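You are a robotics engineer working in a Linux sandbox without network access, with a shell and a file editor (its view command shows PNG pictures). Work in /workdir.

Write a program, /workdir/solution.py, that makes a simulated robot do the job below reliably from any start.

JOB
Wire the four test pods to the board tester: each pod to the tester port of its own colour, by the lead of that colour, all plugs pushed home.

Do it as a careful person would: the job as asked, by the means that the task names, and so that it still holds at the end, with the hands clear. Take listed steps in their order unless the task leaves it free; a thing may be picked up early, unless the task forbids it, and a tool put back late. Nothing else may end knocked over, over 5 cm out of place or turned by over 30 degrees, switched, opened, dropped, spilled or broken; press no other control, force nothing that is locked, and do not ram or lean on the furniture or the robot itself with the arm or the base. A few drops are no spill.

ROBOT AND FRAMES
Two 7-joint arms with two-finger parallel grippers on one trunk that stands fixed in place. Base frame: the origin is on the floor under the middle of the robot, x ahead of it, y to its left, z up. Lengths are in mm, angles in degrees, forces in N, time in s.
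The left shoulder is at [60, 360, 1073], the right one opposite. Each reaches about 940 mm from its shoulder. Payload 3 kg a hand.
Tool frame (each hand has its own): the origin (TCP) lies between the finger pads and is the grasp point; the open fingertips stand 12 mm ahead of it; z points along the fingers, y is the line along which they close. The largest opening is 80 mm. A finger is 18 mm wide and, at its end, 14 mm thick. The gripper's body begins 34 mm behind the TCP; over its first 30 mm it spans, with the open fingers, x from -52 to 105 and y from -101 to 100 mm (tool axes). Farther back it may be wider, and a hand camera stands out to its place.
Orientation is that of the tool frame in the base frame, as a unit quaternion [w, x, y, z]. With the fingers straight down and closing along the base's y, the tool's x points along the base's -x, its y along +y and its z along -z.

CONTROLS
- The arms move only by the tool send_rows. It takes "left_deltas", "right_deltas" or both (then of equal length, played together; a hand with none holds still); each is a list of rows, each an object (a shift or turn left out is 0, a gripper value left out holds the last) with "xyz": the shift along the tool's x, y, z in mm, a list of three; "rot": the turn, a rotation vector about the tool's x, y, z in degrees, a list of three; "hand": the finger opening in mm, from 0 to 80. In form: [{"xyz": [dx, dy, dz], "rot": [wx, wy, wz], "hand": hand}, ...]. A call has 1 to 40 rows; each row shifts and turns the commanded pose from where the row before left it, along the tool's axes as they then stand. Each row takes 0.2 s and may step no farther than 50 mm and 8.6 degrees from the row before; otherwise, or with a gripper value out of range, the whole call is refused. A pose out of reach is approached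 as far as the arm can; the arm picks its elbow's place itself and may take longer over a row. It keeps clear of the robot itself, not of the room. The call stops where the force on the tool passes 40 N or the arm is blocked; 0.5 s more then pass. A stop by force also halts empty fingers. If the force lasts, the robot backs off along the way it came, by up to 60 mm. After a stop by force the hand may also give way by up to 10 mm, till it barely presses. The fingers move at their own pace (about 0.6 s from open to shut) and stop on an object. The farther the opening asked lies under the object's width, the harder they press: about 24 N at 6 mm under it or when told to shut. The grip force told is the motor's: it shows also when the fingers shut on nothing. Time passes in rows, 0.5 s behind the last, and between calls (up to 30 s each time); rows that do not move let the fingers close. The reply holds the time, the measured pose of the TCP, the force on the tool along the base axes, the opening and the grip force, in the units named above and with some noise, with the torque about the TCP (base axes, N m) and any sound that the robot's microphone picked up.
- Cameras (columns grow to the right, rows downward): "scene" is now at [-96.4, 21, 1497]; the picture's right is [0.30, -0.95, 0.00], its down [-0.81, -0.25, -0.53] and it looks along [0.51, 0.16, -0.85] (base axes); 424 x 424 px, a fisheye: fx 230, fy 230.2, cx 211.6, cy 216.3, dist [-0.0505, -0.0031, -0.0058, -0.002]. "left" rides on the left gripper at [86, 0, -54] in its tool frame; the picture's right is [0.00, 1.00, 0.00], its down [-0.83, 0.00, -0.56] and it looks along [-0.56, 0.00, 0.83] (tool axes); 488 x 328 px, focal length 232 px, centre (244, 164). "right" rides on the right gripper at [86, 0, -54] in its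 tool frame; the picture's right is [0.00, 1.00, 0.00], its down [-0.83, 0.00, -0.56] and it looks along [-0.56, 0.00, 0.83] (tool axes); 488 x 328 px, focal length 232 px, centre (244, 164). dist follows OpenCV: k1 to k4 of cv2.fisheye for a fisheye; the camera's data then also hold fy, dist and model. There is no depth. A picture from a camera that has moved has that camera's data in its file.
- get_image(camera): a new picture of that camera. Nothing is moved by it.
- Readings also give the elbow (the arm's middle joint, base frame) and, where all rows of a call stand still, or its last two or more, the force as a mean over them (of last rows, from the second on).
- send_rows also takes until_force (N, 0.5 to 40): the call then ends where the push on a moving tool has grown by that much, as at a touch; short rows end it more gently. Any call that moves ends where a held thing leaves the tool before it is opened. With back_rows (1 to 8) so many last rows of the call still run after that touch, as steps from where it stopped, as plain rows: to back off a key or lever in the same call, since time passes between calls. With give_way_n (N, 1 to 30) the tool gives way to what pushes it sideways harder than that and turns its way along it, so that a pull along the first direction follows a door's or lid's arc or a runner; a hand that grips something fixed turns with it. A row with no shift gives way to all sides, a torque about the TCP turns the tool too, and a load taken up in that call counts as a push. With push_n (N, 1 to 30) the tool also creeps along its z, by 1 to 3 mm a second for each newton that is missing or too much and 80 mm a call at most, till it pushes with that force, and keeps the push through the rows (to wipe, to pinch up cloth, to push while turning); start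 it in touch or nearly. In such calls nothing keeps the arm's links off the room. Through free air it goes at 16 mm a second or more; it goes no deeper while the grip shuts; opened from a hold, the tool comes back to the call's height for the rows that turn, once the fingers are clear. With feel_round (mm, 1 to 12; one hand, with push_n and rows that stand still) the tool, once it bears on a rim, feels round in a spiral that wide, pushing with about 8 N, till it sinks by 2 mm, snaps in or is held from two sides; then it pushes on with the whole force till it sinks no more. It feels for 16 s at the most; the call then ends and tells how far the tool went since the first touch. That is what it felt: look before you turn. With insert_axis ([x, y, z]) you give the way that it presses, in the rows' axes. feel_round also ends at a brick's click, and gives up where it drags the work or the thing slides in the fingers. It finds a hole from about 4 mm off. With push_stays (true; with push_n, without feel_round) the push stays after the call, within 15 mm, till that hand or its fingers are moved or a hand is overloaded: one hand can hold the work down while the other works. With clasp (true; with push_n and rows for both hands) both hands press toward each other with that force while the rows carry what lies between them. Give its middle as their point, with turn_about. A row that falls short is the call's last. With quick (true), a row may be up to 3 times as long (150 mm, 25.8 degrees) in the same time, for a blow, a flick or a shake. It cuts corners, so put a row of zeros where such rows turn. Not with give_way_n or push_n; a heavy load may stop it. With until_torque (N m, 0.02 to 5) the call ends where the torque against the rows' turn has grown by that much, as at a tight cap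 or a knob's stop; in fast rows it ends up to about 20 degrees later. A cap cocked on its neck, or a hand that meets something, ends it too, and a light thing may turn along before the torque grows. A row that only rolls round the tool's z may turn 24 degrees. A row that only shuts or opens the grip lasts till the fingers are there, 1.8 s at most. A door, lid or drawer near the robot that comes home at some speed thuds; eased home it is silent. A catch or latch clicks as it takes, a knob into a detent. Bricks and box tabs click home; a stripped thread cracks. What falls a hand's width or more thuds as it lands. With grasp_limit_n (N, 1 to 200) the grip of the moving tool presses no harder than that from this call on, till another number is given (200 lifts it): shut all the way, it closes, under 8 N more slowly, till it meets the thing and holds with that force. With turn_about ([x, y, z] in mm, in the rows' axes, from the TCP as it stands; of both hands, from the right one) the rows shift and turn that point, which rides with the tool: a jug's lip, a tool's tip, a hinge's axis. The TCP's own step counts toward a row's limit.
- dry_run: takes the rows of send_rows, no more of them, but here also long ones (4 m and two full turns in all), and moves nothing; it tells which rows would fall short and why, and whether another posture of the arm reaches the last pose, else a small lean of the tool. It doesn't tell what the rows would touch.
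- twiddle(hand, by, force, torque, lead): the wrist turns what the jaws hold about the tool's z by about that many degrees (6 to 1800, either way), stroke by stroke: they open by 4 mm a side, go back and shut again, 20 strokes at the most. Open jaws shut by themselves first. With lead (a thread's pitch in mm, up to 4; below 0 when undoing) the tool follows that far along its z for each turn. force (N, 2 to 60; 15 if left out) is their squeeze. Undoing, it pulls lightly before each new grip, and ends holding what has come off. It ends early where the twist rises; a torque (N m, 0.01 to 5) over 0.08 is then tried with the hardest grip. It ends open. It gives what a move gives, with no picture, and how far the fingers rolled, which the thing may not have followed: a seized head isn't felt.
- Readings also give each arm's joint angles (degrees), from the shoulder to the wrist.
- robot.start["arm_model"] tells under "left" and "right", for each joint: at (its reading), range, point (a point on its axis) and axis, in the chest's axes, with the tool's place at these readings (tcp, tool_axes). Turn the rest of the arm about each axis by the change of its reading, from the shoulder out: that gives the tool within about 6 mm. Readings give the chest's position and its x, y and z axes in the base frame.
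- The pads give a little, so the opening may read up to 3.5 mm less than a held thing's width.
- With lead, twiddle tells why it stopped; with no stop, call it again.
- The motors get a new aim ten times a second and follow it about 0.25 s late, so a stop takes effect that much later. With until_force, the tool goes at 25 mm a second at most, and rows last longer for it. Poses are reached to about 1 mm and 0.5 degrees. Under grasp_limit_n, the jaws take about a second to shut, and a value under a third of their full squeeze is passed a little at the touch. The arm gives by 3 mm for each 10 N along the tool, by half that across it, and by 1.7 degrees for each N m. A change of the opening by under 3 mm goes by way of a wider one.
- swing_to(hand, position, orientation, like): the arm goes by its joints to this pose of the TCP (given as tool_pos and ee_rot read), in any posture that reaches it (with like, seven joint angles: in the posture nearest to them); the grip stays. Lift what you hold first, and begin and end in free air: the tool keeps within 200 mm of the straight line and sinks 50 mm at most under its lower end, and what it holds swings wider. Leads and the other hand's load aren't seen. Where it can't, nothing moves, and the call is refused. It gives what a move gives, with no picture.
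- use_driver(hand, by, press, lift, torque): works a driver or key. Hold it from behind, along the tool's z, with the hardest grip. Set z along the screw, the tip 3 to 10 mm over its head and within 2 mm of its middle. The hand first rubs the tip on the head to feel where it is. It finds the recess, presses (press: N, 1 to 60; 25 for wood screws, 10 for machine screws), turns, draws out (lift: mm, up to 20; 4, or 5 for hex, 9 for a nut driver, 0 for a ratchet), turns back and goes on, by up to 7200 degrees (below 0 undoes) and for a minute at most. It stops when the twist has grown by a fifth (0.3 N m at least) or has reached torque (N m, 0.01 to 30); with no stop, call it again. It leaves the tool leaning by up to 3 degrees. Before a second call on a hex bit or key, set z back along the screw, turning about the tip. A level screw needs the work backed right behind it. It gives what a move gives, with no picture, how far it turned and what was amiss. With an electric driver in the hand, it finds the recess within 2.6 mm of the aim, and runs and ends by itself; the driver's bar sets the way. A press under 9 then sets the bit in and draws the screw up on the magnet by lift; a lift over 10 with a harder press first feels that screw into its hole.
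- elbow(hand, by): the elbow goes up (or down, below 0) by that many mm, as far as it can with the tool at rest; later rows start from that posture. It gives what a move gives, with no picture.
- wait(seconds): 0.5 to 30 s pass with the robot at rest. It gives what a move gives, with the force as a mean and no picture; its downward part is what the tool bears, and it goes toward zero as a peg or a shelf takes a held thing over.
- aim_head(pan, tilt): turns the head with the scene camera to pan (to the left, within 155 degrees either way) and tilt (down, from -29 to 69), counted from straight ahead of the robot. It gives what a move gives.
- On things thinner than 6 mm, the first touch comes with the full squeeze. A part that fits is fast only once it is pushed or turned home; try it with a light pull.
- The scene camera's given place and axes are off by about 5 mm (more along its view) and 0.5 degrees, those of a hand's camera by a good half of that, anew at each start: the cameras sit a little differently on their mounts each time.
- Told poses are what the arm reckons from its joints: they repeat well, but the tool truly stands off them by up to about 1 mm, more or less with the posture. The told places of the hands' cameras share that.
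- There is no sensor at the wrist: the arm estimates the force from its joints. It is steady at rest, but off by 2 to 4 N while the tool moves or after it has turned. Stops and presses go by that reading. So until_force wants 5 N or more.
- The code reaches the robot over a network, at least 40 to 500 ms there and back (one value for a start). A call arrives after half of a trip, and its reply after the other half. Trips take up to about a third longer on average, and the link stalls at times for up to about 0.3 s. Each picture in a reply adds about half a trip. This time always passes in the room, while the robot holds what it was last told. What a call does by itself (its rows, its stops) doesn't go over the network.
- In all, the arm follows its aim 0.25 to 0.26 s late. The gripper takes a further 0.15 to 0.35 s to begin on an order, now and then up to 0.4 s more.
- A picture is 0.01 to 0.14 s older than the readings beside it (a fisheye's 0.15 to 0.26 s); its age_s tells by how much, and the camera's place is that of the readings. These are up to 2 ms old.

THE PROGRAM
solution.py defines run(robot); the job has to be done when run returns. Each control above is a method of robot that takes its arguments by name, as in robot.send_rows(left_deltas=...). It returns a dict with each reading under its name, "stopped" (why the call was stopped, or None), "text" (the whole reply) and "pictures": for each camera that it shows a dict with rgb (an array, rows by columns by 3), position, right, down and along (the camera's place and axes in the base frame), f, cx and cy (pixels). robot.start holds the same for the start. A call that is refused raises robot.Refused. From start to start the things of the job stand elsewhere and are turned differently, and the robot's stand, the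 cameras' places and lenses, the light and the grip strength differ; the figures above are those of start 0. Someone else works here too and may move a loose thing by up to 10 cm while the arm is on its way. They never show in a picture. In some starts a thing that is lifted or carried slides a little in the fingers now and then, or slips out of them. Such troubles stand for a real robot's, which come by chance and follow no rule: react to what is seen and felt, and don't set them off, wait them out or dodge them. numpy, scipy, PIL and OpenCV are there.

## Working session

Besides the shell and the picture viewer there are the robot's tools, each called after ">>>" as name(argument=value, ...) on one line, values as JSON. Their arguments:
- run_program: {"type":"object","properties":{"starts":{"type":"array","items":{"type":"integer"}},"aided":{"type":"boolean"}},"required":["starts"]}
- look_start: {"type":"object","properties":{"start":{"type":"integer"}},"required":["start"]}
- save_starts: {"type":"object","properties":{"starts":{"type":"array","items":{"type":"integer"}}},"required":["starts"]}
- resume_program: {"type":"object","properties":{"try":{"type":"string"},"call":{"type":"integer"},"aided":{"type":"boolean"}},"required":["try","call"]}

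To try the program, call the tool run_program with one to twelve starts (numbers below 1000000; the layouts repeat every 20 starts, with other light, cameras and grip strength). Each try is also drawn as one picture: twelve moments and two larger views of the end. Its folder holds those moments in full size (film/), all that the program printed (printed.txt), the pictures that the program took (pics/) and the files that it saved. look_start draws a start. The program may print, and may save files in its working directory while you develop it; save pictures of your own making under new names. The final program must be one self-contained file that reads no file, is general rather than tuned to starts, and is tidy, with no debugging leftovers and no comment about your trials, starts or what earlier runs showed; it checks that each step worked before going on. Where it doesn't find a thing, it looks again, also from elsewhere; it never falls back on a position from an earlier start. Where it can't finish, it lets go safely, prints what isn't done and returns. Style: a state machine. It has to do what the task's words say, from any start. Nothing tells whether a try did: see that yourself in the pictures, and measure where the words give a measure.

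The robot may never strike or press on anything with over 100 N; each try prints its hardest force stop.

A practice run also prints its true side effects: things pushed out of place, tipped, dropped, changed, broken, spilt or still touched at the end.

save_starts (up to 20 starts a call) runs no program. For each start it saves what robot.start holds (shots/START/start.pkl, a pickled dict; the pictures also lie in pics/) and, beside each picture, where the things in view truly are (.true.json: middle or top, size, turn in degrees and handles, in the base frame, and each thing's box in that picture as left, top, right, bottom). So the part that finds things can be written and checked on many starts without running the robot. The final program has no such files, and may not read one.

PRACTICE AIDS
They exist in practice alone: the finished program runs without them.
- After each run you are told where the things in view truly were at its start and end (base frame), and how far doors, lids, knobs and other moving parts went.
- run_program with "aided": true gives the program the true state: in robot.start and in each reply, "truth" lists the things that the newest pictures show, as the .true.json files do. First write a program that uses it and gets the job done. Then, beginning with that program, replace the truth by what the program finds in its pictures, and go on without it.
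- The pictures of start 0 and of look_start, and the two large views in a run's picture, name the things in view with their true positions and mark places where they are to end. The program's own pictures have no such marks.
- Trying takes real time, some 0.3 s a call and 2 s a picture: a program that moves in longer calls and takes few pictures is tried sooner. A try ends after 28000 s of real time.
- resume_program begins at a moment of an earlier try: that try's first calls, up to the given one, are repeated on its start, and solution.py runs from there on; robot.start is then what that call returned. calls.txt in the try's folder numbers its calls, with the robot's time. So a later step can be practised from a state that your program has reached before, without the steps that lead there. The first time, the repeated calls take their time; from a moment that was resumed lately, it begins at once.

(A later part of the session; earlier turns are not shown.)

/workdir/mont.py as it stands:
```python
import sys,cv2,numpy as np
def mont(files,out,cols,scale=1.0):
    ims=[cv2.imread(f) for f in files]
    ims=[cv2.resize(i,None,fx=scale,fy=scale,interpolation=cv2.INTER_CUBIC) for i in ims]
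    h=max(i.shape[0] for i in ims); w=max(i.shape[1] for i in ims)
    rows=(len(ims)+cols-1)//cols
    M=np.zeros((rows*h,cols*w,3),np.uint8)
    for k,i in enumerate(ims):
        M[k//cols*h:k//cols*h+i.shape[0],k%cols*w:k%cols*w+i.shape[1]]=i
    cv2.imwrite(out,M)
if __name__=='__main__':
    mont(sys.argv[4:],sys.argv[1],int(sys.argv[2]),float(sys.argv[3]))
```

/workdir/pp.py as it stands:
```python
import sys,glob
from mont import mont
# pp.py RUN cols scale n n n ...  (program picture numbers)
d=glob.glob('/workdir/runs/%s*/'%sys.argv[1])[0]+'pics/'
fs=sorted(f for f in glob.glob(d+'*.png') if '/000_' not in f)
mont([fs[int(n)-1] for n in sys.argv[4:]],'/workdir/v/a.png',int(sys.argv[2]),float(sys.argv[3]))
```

```bash
cd /workdir && for s in 2 3 4; do echo == $s; grep -B9 -m1 "^grip:" runs/018_start$s/trace.txt | cut -c1-200; grep -A22 -m1 "^grip:" runs/018_start$s/trace.txt | cut -c1-200; done
```

```text
== 2
   #74 ['push_n', 'feel_round', 'insert_axis'] at [132.3, -10.9, 44.3] off  F [1.0, 2.0, 1.0] w 16.4 snap stopped in row 2 (right hand): sank
INSERT>RELEASE #74 p23 t134  [-6.0, 52.0, 26.0, 109.0, -25.0, -11.0, -15.0]
RELEASE>CHOOSE #77 p23 t140  
CHOOSE>APPROACH #83 p26 t147 yellow 5 [156.9, -96.4, 4.4] [93.0, -2.0, 1.0] 
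   loose {'red': [[-162.0, -123.0], [177.0, -142.0]], 'yellow': [[-184.0, -87.0]], 'white': [[-80.0, -169.0], [250.0, -91.0]]}
   watch p27 [0.76, 0.76] [157.1, -96.4, 4.8] [91.0, 7.0, 1.0] err[0.1, -0.5, -0.0] tilt 90
APPROACH>GRIP #86 p27 t155  
   grip {'lean': 30, 'roll': 18, 'reverse': False}
   #88 ['until_force'] at [154.7, -102.4, 24.9] off [-0.1, 0.5, 1.3] F [-0.0, -2.0, 6.0] w 25.2  
grip: the fingers closed to 0.0 mm, which is no plug
grip: the fingers closed to 0.0 mm, which is no plug
GRIP>RECOVER #90 p27 t162  
RECOVER>CHOOSE #92 p27 t165  
CHOOSE>APPROACH #98 p30 t174 yellow 5 [154.8, -78.3, 5.4] [102.0, -1.0, 4.0] 
   loose {'red': [[-162.0, -123.0], [177.0, -142.0]], 'yellow': [[-184.0, -87.0]], 'white': [[-80.0, -169.0], [249.0, -91.0]]}
   watch p31 [0.76, 0.76] [155.3, -78.2, 4.4] [100.0, 6.0, 2.0] err[-0.4, -0.6, -0.3] tilt 90
APPROACH>GRIP #101 p31 t182  
   grip {'lean': 30, 'roll': 18, 'reverse': False}
   #103 ['until_force'] at [154.4, -83.9, 23.1] off [-0.0, 0.8, -0.5] F [0.0, -0.0, 1.0] w 25.0  
grip: the fingers closed to 0.0 mm, which is no plug
GRIP>RECOVER #105 p31 t190  
RECOVER>CHOOSE #107 p31 t192  
CHOOSE>APPROACH #113 p34 t202 yellow 5 [153.2, -68.6, 4.9] [105.0, -2.0, 3.0] 
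   loose {'red': [[-162.0, -123.0], [177.0, -142.0]], 'yellow': [[-184.0, -87.0]], 'white': [[-80.0, -169.0], [249.0, -91.0]]}
   watch p35 [0.78, 0.77] [153.5, -68.8, 4.7] [104.0, 6.0, 1.0] err[-0.1, -0.5, -0.2] tilt 90
APPROACH>GRIP #116 p35 t210  
   grip {'lean': 30, 'roll': 18, 'reverse': False}
   #118 ['until_force'] at [153.0, -75.4, 23.0] off [0.5, 0.1, -0.7] F [1.0, 1.0, 0.0] w 25.0  
grip: the fingers closed to 0.0 mm, which is no plug
GRIP>RECOVER #120 p35 t217  
RECOVER>CHOOSE #122 p35 t220  
CHOOSE>APPROACH #128 p38 t230 yellow 5 [152.4, -62.7, 5.1] [105.0, -2.0, 3.0] 
   loose {'red': [[177.0, -142.0], [-162.0, -123.0]], 'yellow': [[-184.0, -87.0]], 'white': [[-80.0, -169.0], [249.0, -91.0]]}
== 3
   #118 ['push_n', 'feel_round', 'insert_axis'] at [190.5, -12.4, 43.6] off  F [0.0, 1.0, 3.0] w 16.4 snap stopped in row 2 (right hand): sank
INSERT>RELEASE #118 p37 t182  [-6.0, 60.0, 27.0, 95.0, -45.0, -6.0, 3.0]
RELEASE>CHOOSE #121 p37 t186  
CHOOSE>APPROACH #127 p40 t193 blue 2 [-219.8, -97.3, 4.9] [-85.0, 0.0, -4.0] 
   loose {'yellow': [[-89.0, -108.0], [248.0, -108.0]], 'blue': [[118.0, -61.0]]}
   watch p41 [0.44, 0.43] [-220.0, -97.1, 4.5] [-83.0, 4.0, 1.0] err[0.4, -0.8, -0.9] tilt 90
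APPROACH>GRIP #130 p41 t199  
   grip {'lean': 30, 'roll': -18, 'reverse': False}
   #132 ['until_force'] at [-217.0, -102.4, 22.9] off [-0.4, 1.2, -0.5] F [0.0, 0.0, -0.0] w 25.2  
grip: the fingers closed to 0.0 mm, which is no plug
grip: the fingers closed to 0.0 mm, which is no plug
GRIP>RECOVER #134 p41 t205  
RECOVER>CHOOSE #136 p41 t207  
CHOOSE>APPROACH #142 p44 t215 yellow 5 [248.2, -107.6, 5.0] [85.0, -3.0, 5.0] 
   loose {'yellow': [[-89.0, -108.0]], 'blue': [[-280.0, 97.0], [-221.0, -87.0]]}
   watch p45 [0.58, 0.58] [248.8, -108.2, 8.1] [85.0, -3.0, 4.0] err[-0.3, 0.6, 2.7] tilt 90
APPROACH>GRIP #145 p45 t221  
   grip {'lean': 30, 'roll': 10, 'reverse': False}
   #147 ['until_force'] at [247.0, -110.4, 22.8] off [-0.7, 0.9, -0.6] F [0.0, -0.0, 0.0] w 25.0  
GRIP>STAGE #148 p45 t225  
   #151 ['until_force'] at [247.2, -127.9, 21.8] off [-0.0, 0.8, 1.9] F [0.0, 1.0, 0.0] w 15.8  stopped in row 3 TOUCH
STAGE>TILT #151 p45 t228 yellow 5 [248.8, -128.2, 5.5] [85.0, 0.0, 0.0] 
   held p46 [0.42] tcp in plug [-6.2, 0.8, 11.6] lean 50.0 w 16.4 err[0.6, -0.4, -0.0] tilt 90
TILT>CARRY #155 p46 t232  [4.0, 51.0, 25.0, 97.0, -90.0, 64.0, -44.0]
   held p47 [0.56] tcp in plug [-6.0, 1.0, 11.7] lean 50.0 w 16.4 err[-0.0, -0.7, -0.4] tilt 1
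   aside 0.0
CARRY>INSERT #158 p47 t240  
   held p48 [0.55] tcp in plug [-6.4, 1.1, 11.8] lean 50.5 w 16.4 err[0.5, -1.3, -0.4] tilt 1
   #161 ['until_force'] at [49.1, -3.0, 55.0] off [0.2, -0.2, 1.0] F [0.0, -1.0, 3.0] w 16.4  
   #162 ['push_n', 'feel_round', 'insert_axis'] at [48.4, -3.7, 47.5] off  F [-1.0, 0.0, 0.0] w 16.4 snap stopped in row 2 (right hand): sank
INSERT>RELEASE #162 p48 t246  [25.0, 50.0, 3.0, 103.0, -40.0, -16.0, 24.0]
RELEASE>CHOOSE #165 p48 t251  
CHOOSE>APPROACH #171 p51 t257 yellow 1 [-80.4, -97.8, 13.1] [-82.0, 4.0, 82.0] 
== 4
   #103 ['push_n', 'feel_round', 'insert_axis'] at [47.0, -2.9, 48.3] off  F [-0.0, -1.0, 1.0] w 16.1 snap stopped in row 2 (right hand): sank
INSERT>RELEASE #103 p30 t172  [32.0, 48.0, 4.0, 108.0, -15.0, -17.0, 4.0]
RELEASE>CHOOSE #106 p30 t177  
CHOOSE>APPROACH #112 p33 t184 yellow 1 [-58.1, -86.6, 7.6] [-79.0, 1.0, 88.0] 
   loose {'red': [[-171.0, -147.0], [170.0, -140.0]], 'white': [[208.0, -184.0], [-133.0, -180.0]]}
   watch p34 [0.68, 0.68] [-58.1, -86.6, 7.1] [-79.0, 2.0, 89.0] err[-2.7, -1.1, 0.0] tilt 90
APPROACH>GRIP #115 p34 t189  
   grip {'lean': 15, 'roll': -18, 'reverse': False}
   #117 ['until_force'] at [-56.9, -91.2, 22.5] off [0.7, 0.5, -0.9] F [1.0, -0.0, -1.0] w 25.3  
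grip: the fingers closed to 9.9 mm, which is no plug
grip: the fingers closed to 9.9 mm, which is no plug
GRIP>RECOVER #119 p34 t195  
RECOVER>CHOOSE #121 p34 t198  
CHOOSE>APPROACH #127 p37 t206 yellow 1 [-58.7, -83.9, 7.9] [-80.0, 0.0, 89.0] 
   loose {'red': [[-171.0, -147.0], [170.0, -140.0]], 'white': [[-133.0, -180.0], [208.0, -184.0]]}
   watch p38 [0.64, 0.64] [-58.5, -83.9, 7.7] [-80.0, 1.0, 89.0] err[-2.2, -0.5, -0.0] tilt 90
APPROACH>GRIP #130 p38 t212  
   grip {'lean': 0, 'roll': -18, 'reverse': False}
   #132 ['until_force'] at [-59.7, -89.6, 22.2] off [0.4, -0.1, -0.1] F [-1.0, 0.0, -0.0] w 25.1  
grip: the fingers closed to 9.9 mm, which is no plug
GRIP>RECOVER #134 p38 t218  
RECOVER>CHOOSE #136 p38 t220  
CHOOSE>APPROACH #142 p41 t228 yellow 1 [-59.5, -82.5, 8.0] [-81.0, 1.0, 89.0] 
   loose {'red': [[170.0, -140.0], [-171.0, -147.0]], 'white': [[-133.0, -180.0], [208.0, -184.0]]}
   watch p42 [0.63, 0.62] [-59.7, -82.3, 7.8] [-81.0, 1.0, 89.0] err[-2.5, -0.4, 0.2] tilt 90
APPROACH>GRIP #145 p42 t235  
   grip {'lean': 0, 'roll': -18, 'reverse': False}
   #147 ['until_force'] at [-60.4, -86.8, 21.9] off [0.3, 0.2, -0.2] F [-0.0, -1.0, 0.0] w 24.8  
grip: the fingers closed to 9.9 mm, which is no plug
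GRIP>RECOVER #149 p42 t241  
RECOVER>CHOOSE #151 p42 t243  
CHOOSE>APPROACH #157 p45 t251 yellow 1 [-60.3, -80.4, 7.6] [-82.0, 1.0, 89.0] 
   loose {'red': [[-171.0, -147.0], [170.0, -140.0]], 'white': [[-133.0, -180.0], [208.0, -184.0]]}
```

>>> run_program(starts=[20,21,26,37,40,46])

```text
start 20: the program ran to its end; ended at 418 s after 237 calls; force stops 1, the hardest at 40 N; side effects: none; picture: runs/019_start20/film.png
truly, at the start (base frame, mm): white lead middle [390.0, 85.0, 763.0]; white plug middle [271.0, 208.0, 765.0], turned -136.0 degrees; white plug middle [508.0, -38.0, 765.0], turned -136.0 degrees; red lead middle [434.0, 125.0, 763.0]; red plug middle [541.0, -8.0, 765.0], turned -141.0 degrees; yellow lead middle [573.0, 58.0, 763.0]; yellow plug middle [445.0, 171.0, 766.0], turned -132.0 degrees; yellow plug middle [701.0, -55.0, 765.0], turned -132.0 degrees; blue lead middle [482.0, 147.0, 763.0]; blue plug middle [368.0, 274.0, 765.0], turned -138.0 degrees; blue plug middle [592.0, 17.0, 765.0], turned -143.0 degrees; hand brush middle [650.0, 340.0, 799.0], turned 143.0 degrees
truly, at the end (base frame, mm): white lead middle [638.0, 116.0, 875.0]; white plug middle [571.0, 159.0, 805.0], turned -44.0 degrees; white plug middle [687.0, 29.0, 797.0], turned 137.0 degrees; red lead middle [419.0, 242.0, 829.0]; red plug middle [394.0, 146.0, 771.0], turned 60.0 degrees; yellow lead middle [549.0, 168.0, 819.0]; yellow plug middle [462.0, 254.0, 798.0], turned 135.0 degrees; yellow plug middle [592.0, 136.0, 803.0], turned 135.0 degrees; blue lead middle [606.0, 137.0, 874.0]; blue plug middle [523.0, 203.0, 803.0], turned -45.0 degrees; blue plug middle [645.0, 69.0, 797.0], turned 135.0 degrees; scorched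 mouse shell middle [870.0, 21.0, 774.0], turned 107.0 degrees; hand brush middle [650.0, 340.0, 799.0], turned 143.0 degrees

start 21: the program ran to its end; ended at 384 s after 239 calls; force stops 0; side effects: none; picture: runs/019_start21/film.png
truly, at the start (base frame, mm): white lead middle [558.0, -59.0, 763.0]; white plug middle [424.0, 47.0, 765.0], turned -128.0 degrees; white plug middle [693.0, -164.0, 765.0], turned -128.0 degrees; red lead middle [500.0, 24.0, 763.0]; red plug middle [389.0, 154.0, 765.0], turned -140.0 degrees; red plug middle [611.0, -106.0, 769.0], turned -142.0 degrees; yellow lead middle [582.0, 14.0, 763.0]; yellow plug middle [711.0, -97.0, 765.0], turned -131.0 degrees; blue lead middle [500.0, 122.0, 763.0]; blue plug middle [373.0, 236.0, 765.0], turned -132.0 degrees; blue plug middle [627.0, 8.0, 765.0], turned -132.0 degrees; hand brush middle [686.0, 304.0, 799.0], turned 143.0 degrees; reject bin middle [919.0, 467.0, 800.0], turned 132.0 degrees
truly, at the end (base frame, mm): white lead middle [649.0, 76.0, 844.0]; white plug middle [605.0, 123.0, 803.0], turned -45.0 degrees; white plug middle [722.0, -6.0, 797.0], turned 136.0 degrees; red lead middle [522.0, 221.0, 878.0]; red plug middle [453.0, 262.0, 797.0], turned -45.0 degrees; red plug middle [582.0, 145.0, 803.0], turned 134.0 degrees; yellow lead middle [575.0, 174.0, 875.0]; yellow plug middle [494.0, 221.0, 797.0], turned -45.0 degrees; yellow plug middle [627.0, 100.0, 803.0], turned 136.0 degrees; blue lead middle [634.0, 113.0, 878.0]; blue plug middle [560.0, 168.0, 803.0], turned -46.0 degrees; blue plug middle [681.0, 35.0, 796.0], turned 135.0 degrees; hand brush middle [686.0, 304.0, 799.0], turned 143.0 degrees; scorched mouse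 shell middle [905.0, -14.0, 774.0], turned 107.0 degrees

start 26: the program ran to its end; ended at 420 s after 269 calls; force stops 0; side effects: none; picture: runs/019_start26/film.png
truly, at the start (base frame, mm): white lead middle [421.0, -35.0, 763.0]; white plug middle [298.0, 83.0, 765.0], turned -134.0 degrees; white plug middle [544.0, -153.0, 765.0], turned -134.0 degrees; red lead middle [430.0, 28.0, 763.0]; red plug middle [304.0, 144.0, 765.0], turned -133.0 degrees; red plug middle [555.0, -87.0, 765.0], turned -133.0 degrees; yellow lead middle [511.0, 2.0, 763.0]; yellow plug middle [385.0, 117.0, 765.0], turned -132.0 degrees; yellow plug middle [637.0, -113.0, 765.0], turned -132.0 degrees; blue lead middle [472.0, 101.0, 763.0]; blue plug middle [353.0, 223.0, 765.0], turned -136.0 degrees; blue plug middle [591.0, -21.0, 765.0], turned -136.0 degrees; hand brush middle [650.0, 269.0, 799.0], turned 143.0 degrees; reject bin middle [884.0, 431.0, 800.0], turned 132.0 degrees; scorched mouse shell middle [870.0, -50.0, 774.0], turned 107.0 degrees
truly, at the end (base frame, mm): white lead middle [636.0, 46.0, 870.0]; white plug middle [570.0, 88.0, 803.0], turned -45.0 degrees; white plug middle [687.0, -41.0, 797.0], turned 135.0 degrees; red lead middle [476.0, 184.0, 839.0]; red plug middle [547.0, 111.0, 803.0], turned 135.0 degrees; yellow lead middle [537.0, 146.0, 875.0]; yellow plug middle [593.0, 65.0, 803.0], turned 136.0 degrees; blue lead middle [604.0, 83.0, 874.0]; blue plug middle [524.0, 134.0, 803.0], turned -47.0 degrees; blue plug middle [646.0, -1.0, 797.0], turned 135.0 degrees; scorched mouse shell middle [870.0, -50.0, 774.0], turned 107.0 degrees; hand brush middle [650.0, 269.0, 799.0], turned 143.0 degrees
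stage: a move ended early: stopped in row 8 (right hand): the held thing left the tool; the commanded pose is now the measured one
stage: a move ended early: stopped in row 8 (right hand): the held thing left the tool; the commanded pose is now the measured one

start 37: the program ran to its end; ended at 240 s after 140 calls; force stops 2, the hardest at 42 N; side effects: test lead blue b is still touched; picture: runs/019_start37/film.png
truly, at the start (base frame, mm): white lead middle [434.0, 25.0, 763.0]; white plug middle [314.0, 146.0, 765.0], turned -135.0 degrees; white plug middle [554.0, -96.0, 765.0], turned -135.0 degrees; red lead middle [515.0, 14.0, 763.0]; red plug middle [640.0, -101.0, 765.0], turned -133.0 degrees; yellow lead middle [531.0, 60.0, 763.0]; yellow plug middle [652.0, -60.0, 765.0], turned -135.0 degrees; blue lead middle [538.0, 109.0, 763.0]; blue plug middle [658.0, -13.0, 765.0], turned -135.0 degrees; hand brush middle [686.0, 304.0, 799.0], turned 143.0 degrees; scorched mouse shell middle [905.0, -14.0, 774.0], turned 107.0 degrees
truly, at the end (base frame, mm): white lead middle [434.0, 25.0, 763.0]; white plug middle [314.0, 146.0, 765.0], turned -135.0 degrees; red lead middle [516.0, 15.0, 763.0]; red plug middle [641.0, -100.0, 765.0], turned -135.0 degrees; yellow lead middle [547.0, -12.0, 764.0]; yellow plug middle [662.0, -137.0, 765.0], turned -133.0 degrees; blue lead middle [618.0, -5.0, 770.0]; blue plug middle [657.0, -151.0, 784.0], turned -131.0 degrees; scorched mouse shell middle [905.0, -14.0, 774.0], turned 107.0 degrees
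tilt: a move ended early: stopped in row 9 (right hand): the force on the tool passed its limit at 40 N (the readings are from after the stop); the commanded pose is now the measured one
tilt: the fingers closed to 7.0 mm, which is no plug
grip: the fingers closed to 19.1 mm, which is no plug
grip: the fingers closed to 19.1 mm, which is no plug
approach: the blue plug is not where it was
grip: the fingers met something above the plug
not done: socket 1 from the left has no plug
not done: socket 2 from the left has no plug
not done: socket 4 from the left has no plug
not done: socket 5 from the left has no plug
not done: socket 6 from the left has no plug
not done: socket 7 from the left has no plug
not done: socket 8 from the left has no plug

start 40: the program ran to its end; ended at 244 s after 136 calls; force stops 0; side effects: none; picture: runs/019_start40/film.png
truly, at the start (base frame, mm): white lead middle [390.0, 85.0, 763.0]; white plug middle [271.0, 208.0, 765.0], turned -136.0 degrees; white plug middle [508.0, -38.0, 765.0], turned -136.0 degrees; red lead middle [434.0, 125.0, 763.0]; red plug middle [541.0, -8.0, 765.0], turned -141.0 degrees; yellow lead middle [573.0, 58.0, 763.0]; yellow plug middle [445.0, 171.0, 766.0], turned -132.0 degrees; yellow plug middle [701.0, -55.0, 765.0], turned -132.0 degrees; blue lead middle [482.0, 147.0, 763.0]; blue plug middle [592.0, 17.0, 765.0], turned -143.0 degrees; hand brush middle [650.0, 340.0, 799.0], turned 143.0 degrees; scorched mouse shell middle [870.0, 21.0, 774.0], turned 107.0 degrees
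truly, at the end (base frame, mm): white lead middle [390.0, 85.0, 763.0]; white plug middle [271.0, 208.0, 765.0], turned -136.0 degrees; red lead middle [434.0, 125.0, 763.0]; red plug middle [541.0, -8.0, 765.0], turned -141.0 degrees; yellow lead middle [581.0, 155.0, 819.0]; yellow plug middle [475.0, 145.0, 771.0], turned 156.0 degrees; yellow plug middle [593.0, 136.0, 803.0], turned 136.0 degrees; blue lead middle [482.0, 148.0, 763.0]; blue plug middle [592.0, 17.0, 765.0], turned -142.0 degrees; hand brush middle [650.0, 340.0, 799.0], turned 143.0 degrees; scorched mouse shell middle [870.0, 21.0, 774.0], turned 107.0 degrees
grip: the fingers closed to 10.5 mm, which is no plug
grip: the fingers closed to 10.5 mm, which is no plug
grip: the fingers closed to 10.3 mm, which is no plug
grip: the fingers closed to 10.3 mm, which is no plug
grip: the fingers closed to 10.5 mm, which is no plug
grip: the fingers closed to 10.3 mm, which is no plug
not done: socket 1 from the left has no plug
not done: socket 2 from the left has no plug
not done: socket 3 from the left has no plug
not done: socket 4 from the left has no plug
not done: socket 5 from the left has no plug
not done: socket 7 from the left has no plug
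not done: socket 8 from the left has no plug

start 46: the program ran to its end; ended at 392 s after 237 calls; force stops 0; side effects: none; picture: runs/019_start46/film.png
truly, at the start (base frame, mm): white lead middle [421.0, -35.0, 763.0]; white plug middle [298.0, 83.0, 765.0], turned -134.0 degrees; white plug middle [544.0, -153.0, 765.0], turned -134.0 degrees; red lead middle [430.0, 28.0, 763.0]; red plug middle [304.0, 144.0, 765.0], turned -133.0 degrees; red plug middle [555.0, -87.0, 765.0], turned -133.0 degrees; yellow lead middle [511.0, 2.0, 763.0]; yellow plug middle [637.0, -113.0, 765.0], turned -132.0 degrees; blue lead middle [472.0, 101.0, 763.0]; blue plug middle [353.0, 223.0, 765.0], turned -136.0 degrees; blue plug middle [591.0, -21.0, 765.0], turned -136.0 degrees; hand brush middle [650.0, 269.0, 799.0], turned 143.0 degrees
truly, at the end (base frame, mm): white lead middle [638.0, 49.0, 869.0]; white plug middle [570.0, 88.0, 803.0], turned -45.0 degrees; white plug middle [687.0, -41.0, 797.0], turned 135.0 degrees; red lead middle [473.0, 193.0, 833.0]; red plug middle [545.0, 113.0, 804.0], turned 135.0 degrees; yellow lead middle [529.0, 143.0, 847.0]; yellow plug middle [594.0, 63.0, 804.0], turned 137.0 degrees; blue lead middle [607.0, 84.0, 871.0]; blue plug middle [525.0, 134.0, 803.0], turned -44.0 degrees; blue plug middle [645.0, -1.0, 797.0], turned 134.0 degrees; scorched mouse shell middle [870.0, -49.0, 774.0], turned 107.0 degrees; hand brush middle [650.0, 269.0, 799.0], turned 143.0 degrees
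```

```bash
cd /workdir && grep -vE "^   (held|loose|watch|aside)|^(RELEASE|GRIP|APPROACH|CARRY)>" runs/019_start20/trace.txt | cut -c1-170
```

```text
SURVEY>CHOOSE #19 p9 t32  
CHOOSE>APPROACH #25 p12 t42 yellow 5 [259.3, -49.2, 5.1] [95.0, -2.0, 4.0] 
   grip {'lean': 30, 'roll': 10, 'reverse': False}
   #30 ['until_force'] at [258.5, -52.1, 21.6] off [0.4, 0.0, 0.3] F [-1.0, 2.0, 1.0] w 25.5  
   #34 ['until_force'] at [297.9, -99.5, 23.1] off [0.2, -0.6, 5.2] F [-1.0, -1.0, -1.0] w 15.9  stopped in row 3 TOUCH
STAGE>TILT #34 p13 t60 yellow 5 [299.7, -99.2, 5.5] [93.0, 0.0, 0.0] 
TILT>CARRY #38 p14 t66  [30.0, 47.0, -2.0, 99.0, -77.0, 47.0, -46.0]
   #44 ['until_force'] at [47.8, -2.2, 58.2] off [0.7, 0.5, 4.9] F [-0.0, -1.0, 7.0] w 16.2  
   #45 ['push_n', 'feel_round', 'insert_axis'] at [48.1, -2.0, 46.6] off  F [-0.0, 0.0, 2.0] w 16.2 snap stopped in row 2 (right hand): sank
INSERT>RELEASE #45 p16 t90  [36.0, 48.0, 8.0, 110.0, 5.0, -18.0, -10.0]
CHOOSE>APPROACH #54 p19 t103 yellow 1 [-43.2, -59.5, 8.0] [-74.0, -6.0, -12.0] 
   grip {'lean': 30, 'roll': -10, 'reverse': False}
   #59 ['until_force'] at [-40.9, -60.9, 22.4] off [-0.2, 0.9, 0.1] F [-1.0, -1.0, 1.0] w 25.2  
   #63 ['until_force'] at [-121.7, -128.6, 21.3] off [-0.2, 1.4, 2.8] F [1.0, -1.0, 4.0] w 16.2  
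STAGE>TILT #63 p20 t120 yellow 1 [-123.5, -129.9, 5.5] [-74.0, 0.0, 0.0] 
TILT>CARRY #67 p21 t125  [32.0, 47.0, 17.0, 100.0, 43.0, 58.0, 43.0]
   #73 ['until_force'] at [-133.5, -11.7, 50.2] off [0.2, 1.4, 2.3] F [2.0, 2.0, 3.0] w 16.2  
   #74 ['push_n', 'feel_round', 'insert_axis'] at [-132.8, -11.9, 41.7] off  F [2.0, 1.0, 1.0] w 16.2 snap stopped in row 2 (right hand): sank
INSERT>RELEASE #74 p23 t141  [78.0, 52.0, -28.0, 104.0, -36.0, -14.0, 61.0]
CHOOSE>APPROACH #83 p26 t153 blue 2 [-209.3, -51.7, 4.9] [-93.0, -0.0, -2.0] 
   grip {'lean': 30, 'roll': -10, 'reverse': False}
   #88 ['until_force'] at [-207.5, -54.8, 21.9] off [-0.7, 0.4, 0.1] F [-1.0, 0.0, 0.0] w 25.2  
   #92 ['until_force'] at [-187.0, -131.7, 20.9] off [-0.5, 0.8, 2.2] F [-0.0, 1.0, 3.0] w 15.9  
STAGE>TILT #92 p27 t170 blue 2 [-189.5, -132.0, 5.5] [-92.0, 0.0, 0.0] 
TILT>CARRY #96 p28 t175  [25.0, 48.0, 33.0, 110.0, 52.0, 34.0, 49.0]
   #102 ['until_force'] at [-48.7, -2.4, 55.2] off [-0.5, 0.7, 1.1] F [-2.0, 0.0, 4.0] w 16.2  
   #103 ['push_n', 'feel_round', 'insert_axis'] at [-48.7, -2.5, 47.9] off  F [-1.0, -1.0, 1.0] w 16.2 snap stopped in row 2 (right hand): sank
INSERT>RELEASE #103 p30 t191  [67.0, 51.0, -27.0, 103.0, -47.0, -18.0, 63.0]
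CHOOSE>APPROACH #112 p33 t204 blue 6 [139.8, -69.5, 5.0] [53.0, -2.0, -0.0] 
   grip {'lean': 30, 'roll': 10, 'reverse': False}
   #117 ['until_force'] at [136.4, -70.4, 21.8] off [-0.3, 0.2, -0.5] F [-0.0, 0.0, 1.0] w 25.2  
   #121 ['until_force'] at [158.4, -128.6, 20.6] off [0.3, 0.2, 1.8] F [1.0, 1.0, 4.0] w 16.2  
STAGE>TILT #121 p34 t219 blue 6 [159.8, -129.5, 5.5] [82.0, 0.0, 0.0] 
TILT>CARRY #125 p35 t223  [32.0, 45.0, 14.0, 103.0, -69.0, 67.0, -35.0]
   #131 ['until_force'] at [131.1, -10.5, 50.6] off [-0.5, 0.3, 1.2] F [-2.0, 2.0, 2.0] w 16.5  
   #132 ['push_n', 'feel_round', 'insert_axis'] at [131.5, -10.3, 43.3] off  F [0.0, 0.0, 1.0] w 16.5 snap stopped in row 2 (right hand): sank
INSERT>RELEASE #132 p37 t238  [24.0, 48.0, 11.0, 109.0, -8.0, -15.0, -8.0]
CHOOSE>APPROACH #141 p40 t251 red 3 [112.4, -129.1, 4.8] [86.0, -4.0, -0.0] 
   grip {'lean': 50.0, 'roll': 0, 'reverse': False}
   #146 ['until_force'] at [107.8, -128.9, 16.0] off [0.4, 0.5, -0.5] F [-1.0, 0.0, 1.0] w 25.5  
   #154 ['until_force'] at [-17.0, -0.7, 56.0] off [0.2, 1.2, 3.1] F [0.0, 0.0, 4.0] w 16.2  
   #155 ['push_n', 'feel_round', 'insert_axis'] at [-15.9, 0.5, 47.9] off  F [-0.0, -1.0, 0.0] w 16.5 snap stopped in row 2 (right hand): the force on the tool passed its
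INSERT>RELEASE #155 p44 t279  [48.0, 46.0, -4.0, 106.0, -24.0, -7.0, 26.0]
CHOOSE>APPROACH #164 p47 t292 red 0 [-224.5, -93.2, 5.4] [-54.0, -1.0, -3.0] 
   grip {'lean': 30, 'roll': 0, 'reverse': False}
   #169 ['until_force'] at [-223.9, -93.1, 19.1] off [-0.3, -0.2, 0.1] F [-2.0, -1.0, 2.0] w 25.5  
   #173 ['until_force'] at [-184.4, -142.0, 18.8] off [-0.3, 0.2, 0.1] F [-0.0, -0.0, 0.0] w 16.2  
STAGE>TILT #173 p48 t306 red 0 [-185.9, -144.1, 5.5] [-54.0, 0.0, 0.0] 
TILT>CARRY #177 p49 t311  [35.0, 54.0, 22.0, 91.0, 27.0, 68.0, 44.0]
   #183 ['until_force'] at [-190.9, -11.6, 47.9] off [-0.3, 0.8, 1.5] F [0.0, 1.0, 4.0] w 16.2  
   #184 ['push_n', 'feel_round', 'insert_axis'] at [-190.6, -12.0, 40.8] off  F [-0.0, 2.0, 1.0] w 16.2 snap stopped in row 2 (right hand): sank
INSERT>RELEASE #184 p51 t326  [84.0, 54.0, -32.0, 98.0, -49.0, -10.0, 79.0]
CHOOSE>APPROACH #193 p54 t339 white 4 [-230.4, -167.3, 5.1] [-91.0, 0.0, 1.0] 
   grip {'lean': 50.0, 'roll': 0, 'reverse': False}
   #198 ['until_force'] at [-225.4, -168.0, 15.5] off [0.5, -0.1, -1.0] F [-0.0, 0.0, 0.0] w 25.2  
   #206 ['until_force'] at [15.2, 0.1, 54.4] off [-0.1, 0.9, 0.4] F [2.0, 2.0, 2.0] w 16.2  
   #207 ['push_n', 'feel_round', 'insert_axis'] at [16.0, 0.1, 49.0] off  F [1.0, -0.0, 0.0] w 16.2 snap stopped in row 2 (right hand): sank
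INSERT>RELEASE #207 p58 t366  [51.0, 48.0, -13.0, 106.0, -35.0, -17.0, 39.0]
CHOOSE>APPROACH #216 p61 t379 white 7 [116.5, -170.8, 5.0] [3.0, -1.0, 0.0] 
   grip {'lean': 30, 'roll': 0, 'reverse': False}
   #221 ['until_force'] at [116.5, -169.2, 19.4] off [-0.2, 0.4, -0.2] F [-0.0, 0.0, 1.0] w 25.2  
STAGE>TILT #223 p62 t388 white 7 [116.3, -171.4, 5.5] [4.0, 0.0, 0.0] 
TILT>CARRY #227 p63 t394  [21.0, 62.0, 26.0, 71.0, -26.0, 103.0, 2.0]
   #233 ['until_force'] at [188.9, -11.8, 47.3] off [-0.9, 0.8, 0.9] F [-1.0, 0.0, 3.0] w 16.2  
   #234 ['push_n', 'feel_round', 'insert_axis'] at [190.1, -11.7, 39.4] off  F [-0.0, -1.0, 2.0] w 16.2 snap stopped in row 2 (right hand): sank
INSERT>RELEASE #234 p65 t413  [15.0, 52.0, 11.0, 103.0, -37.0, -16.0, 11.0]
CHOOSE>CHECK #237 p65 t418  
CHECK>FINISH #237 p65 t418  
FINISH>DONE #237 p65 t418  
```

View /workdir/runs/019_start20/film.png

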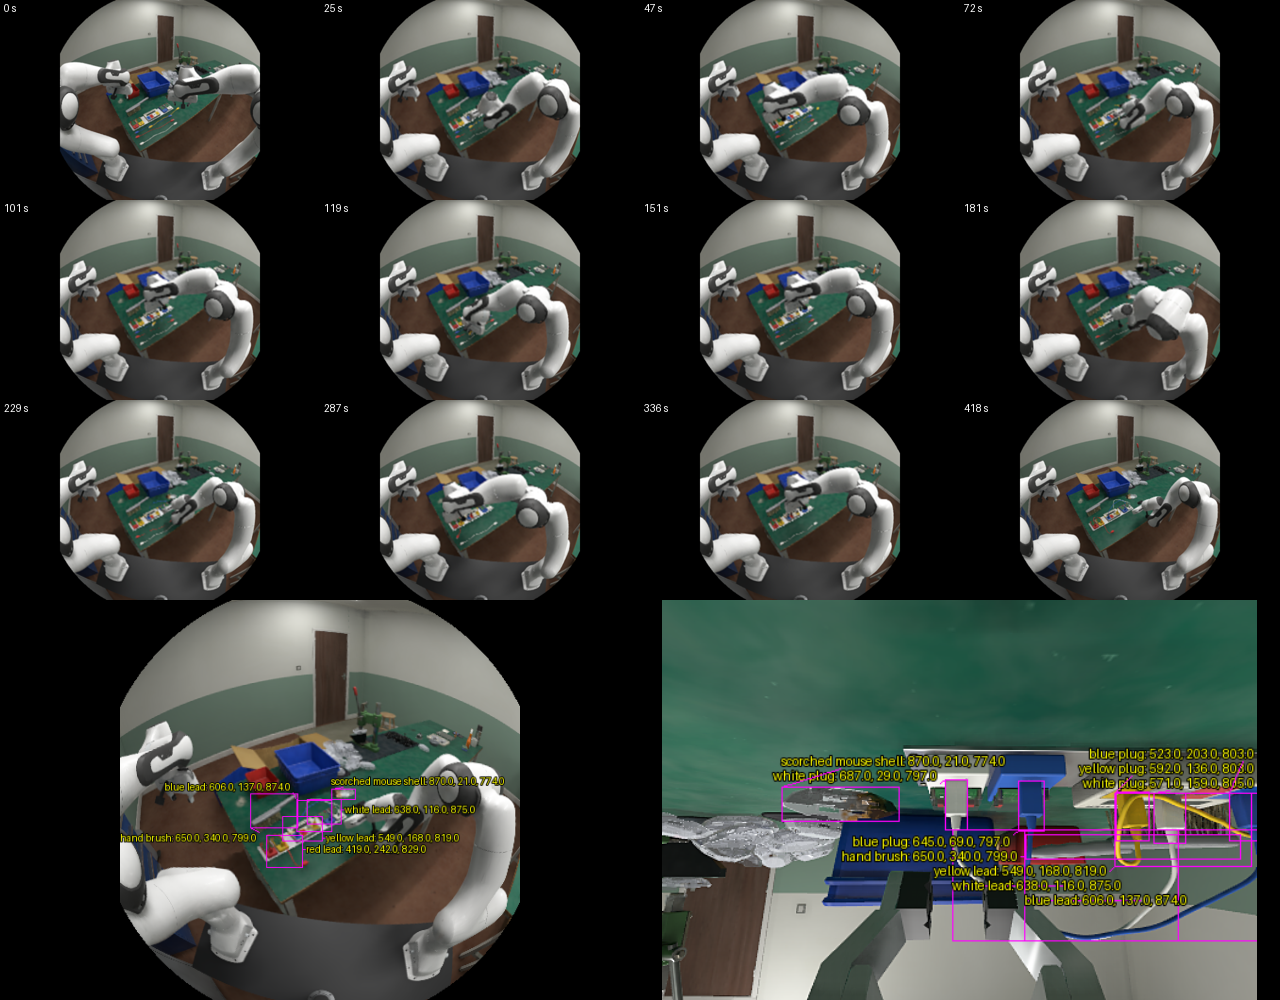

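```bash
cd /workdir && python3 pp.py 019_start20 3 1.1 43 44 46 50 51 53 57 58 60
```

```text
(no output)
```

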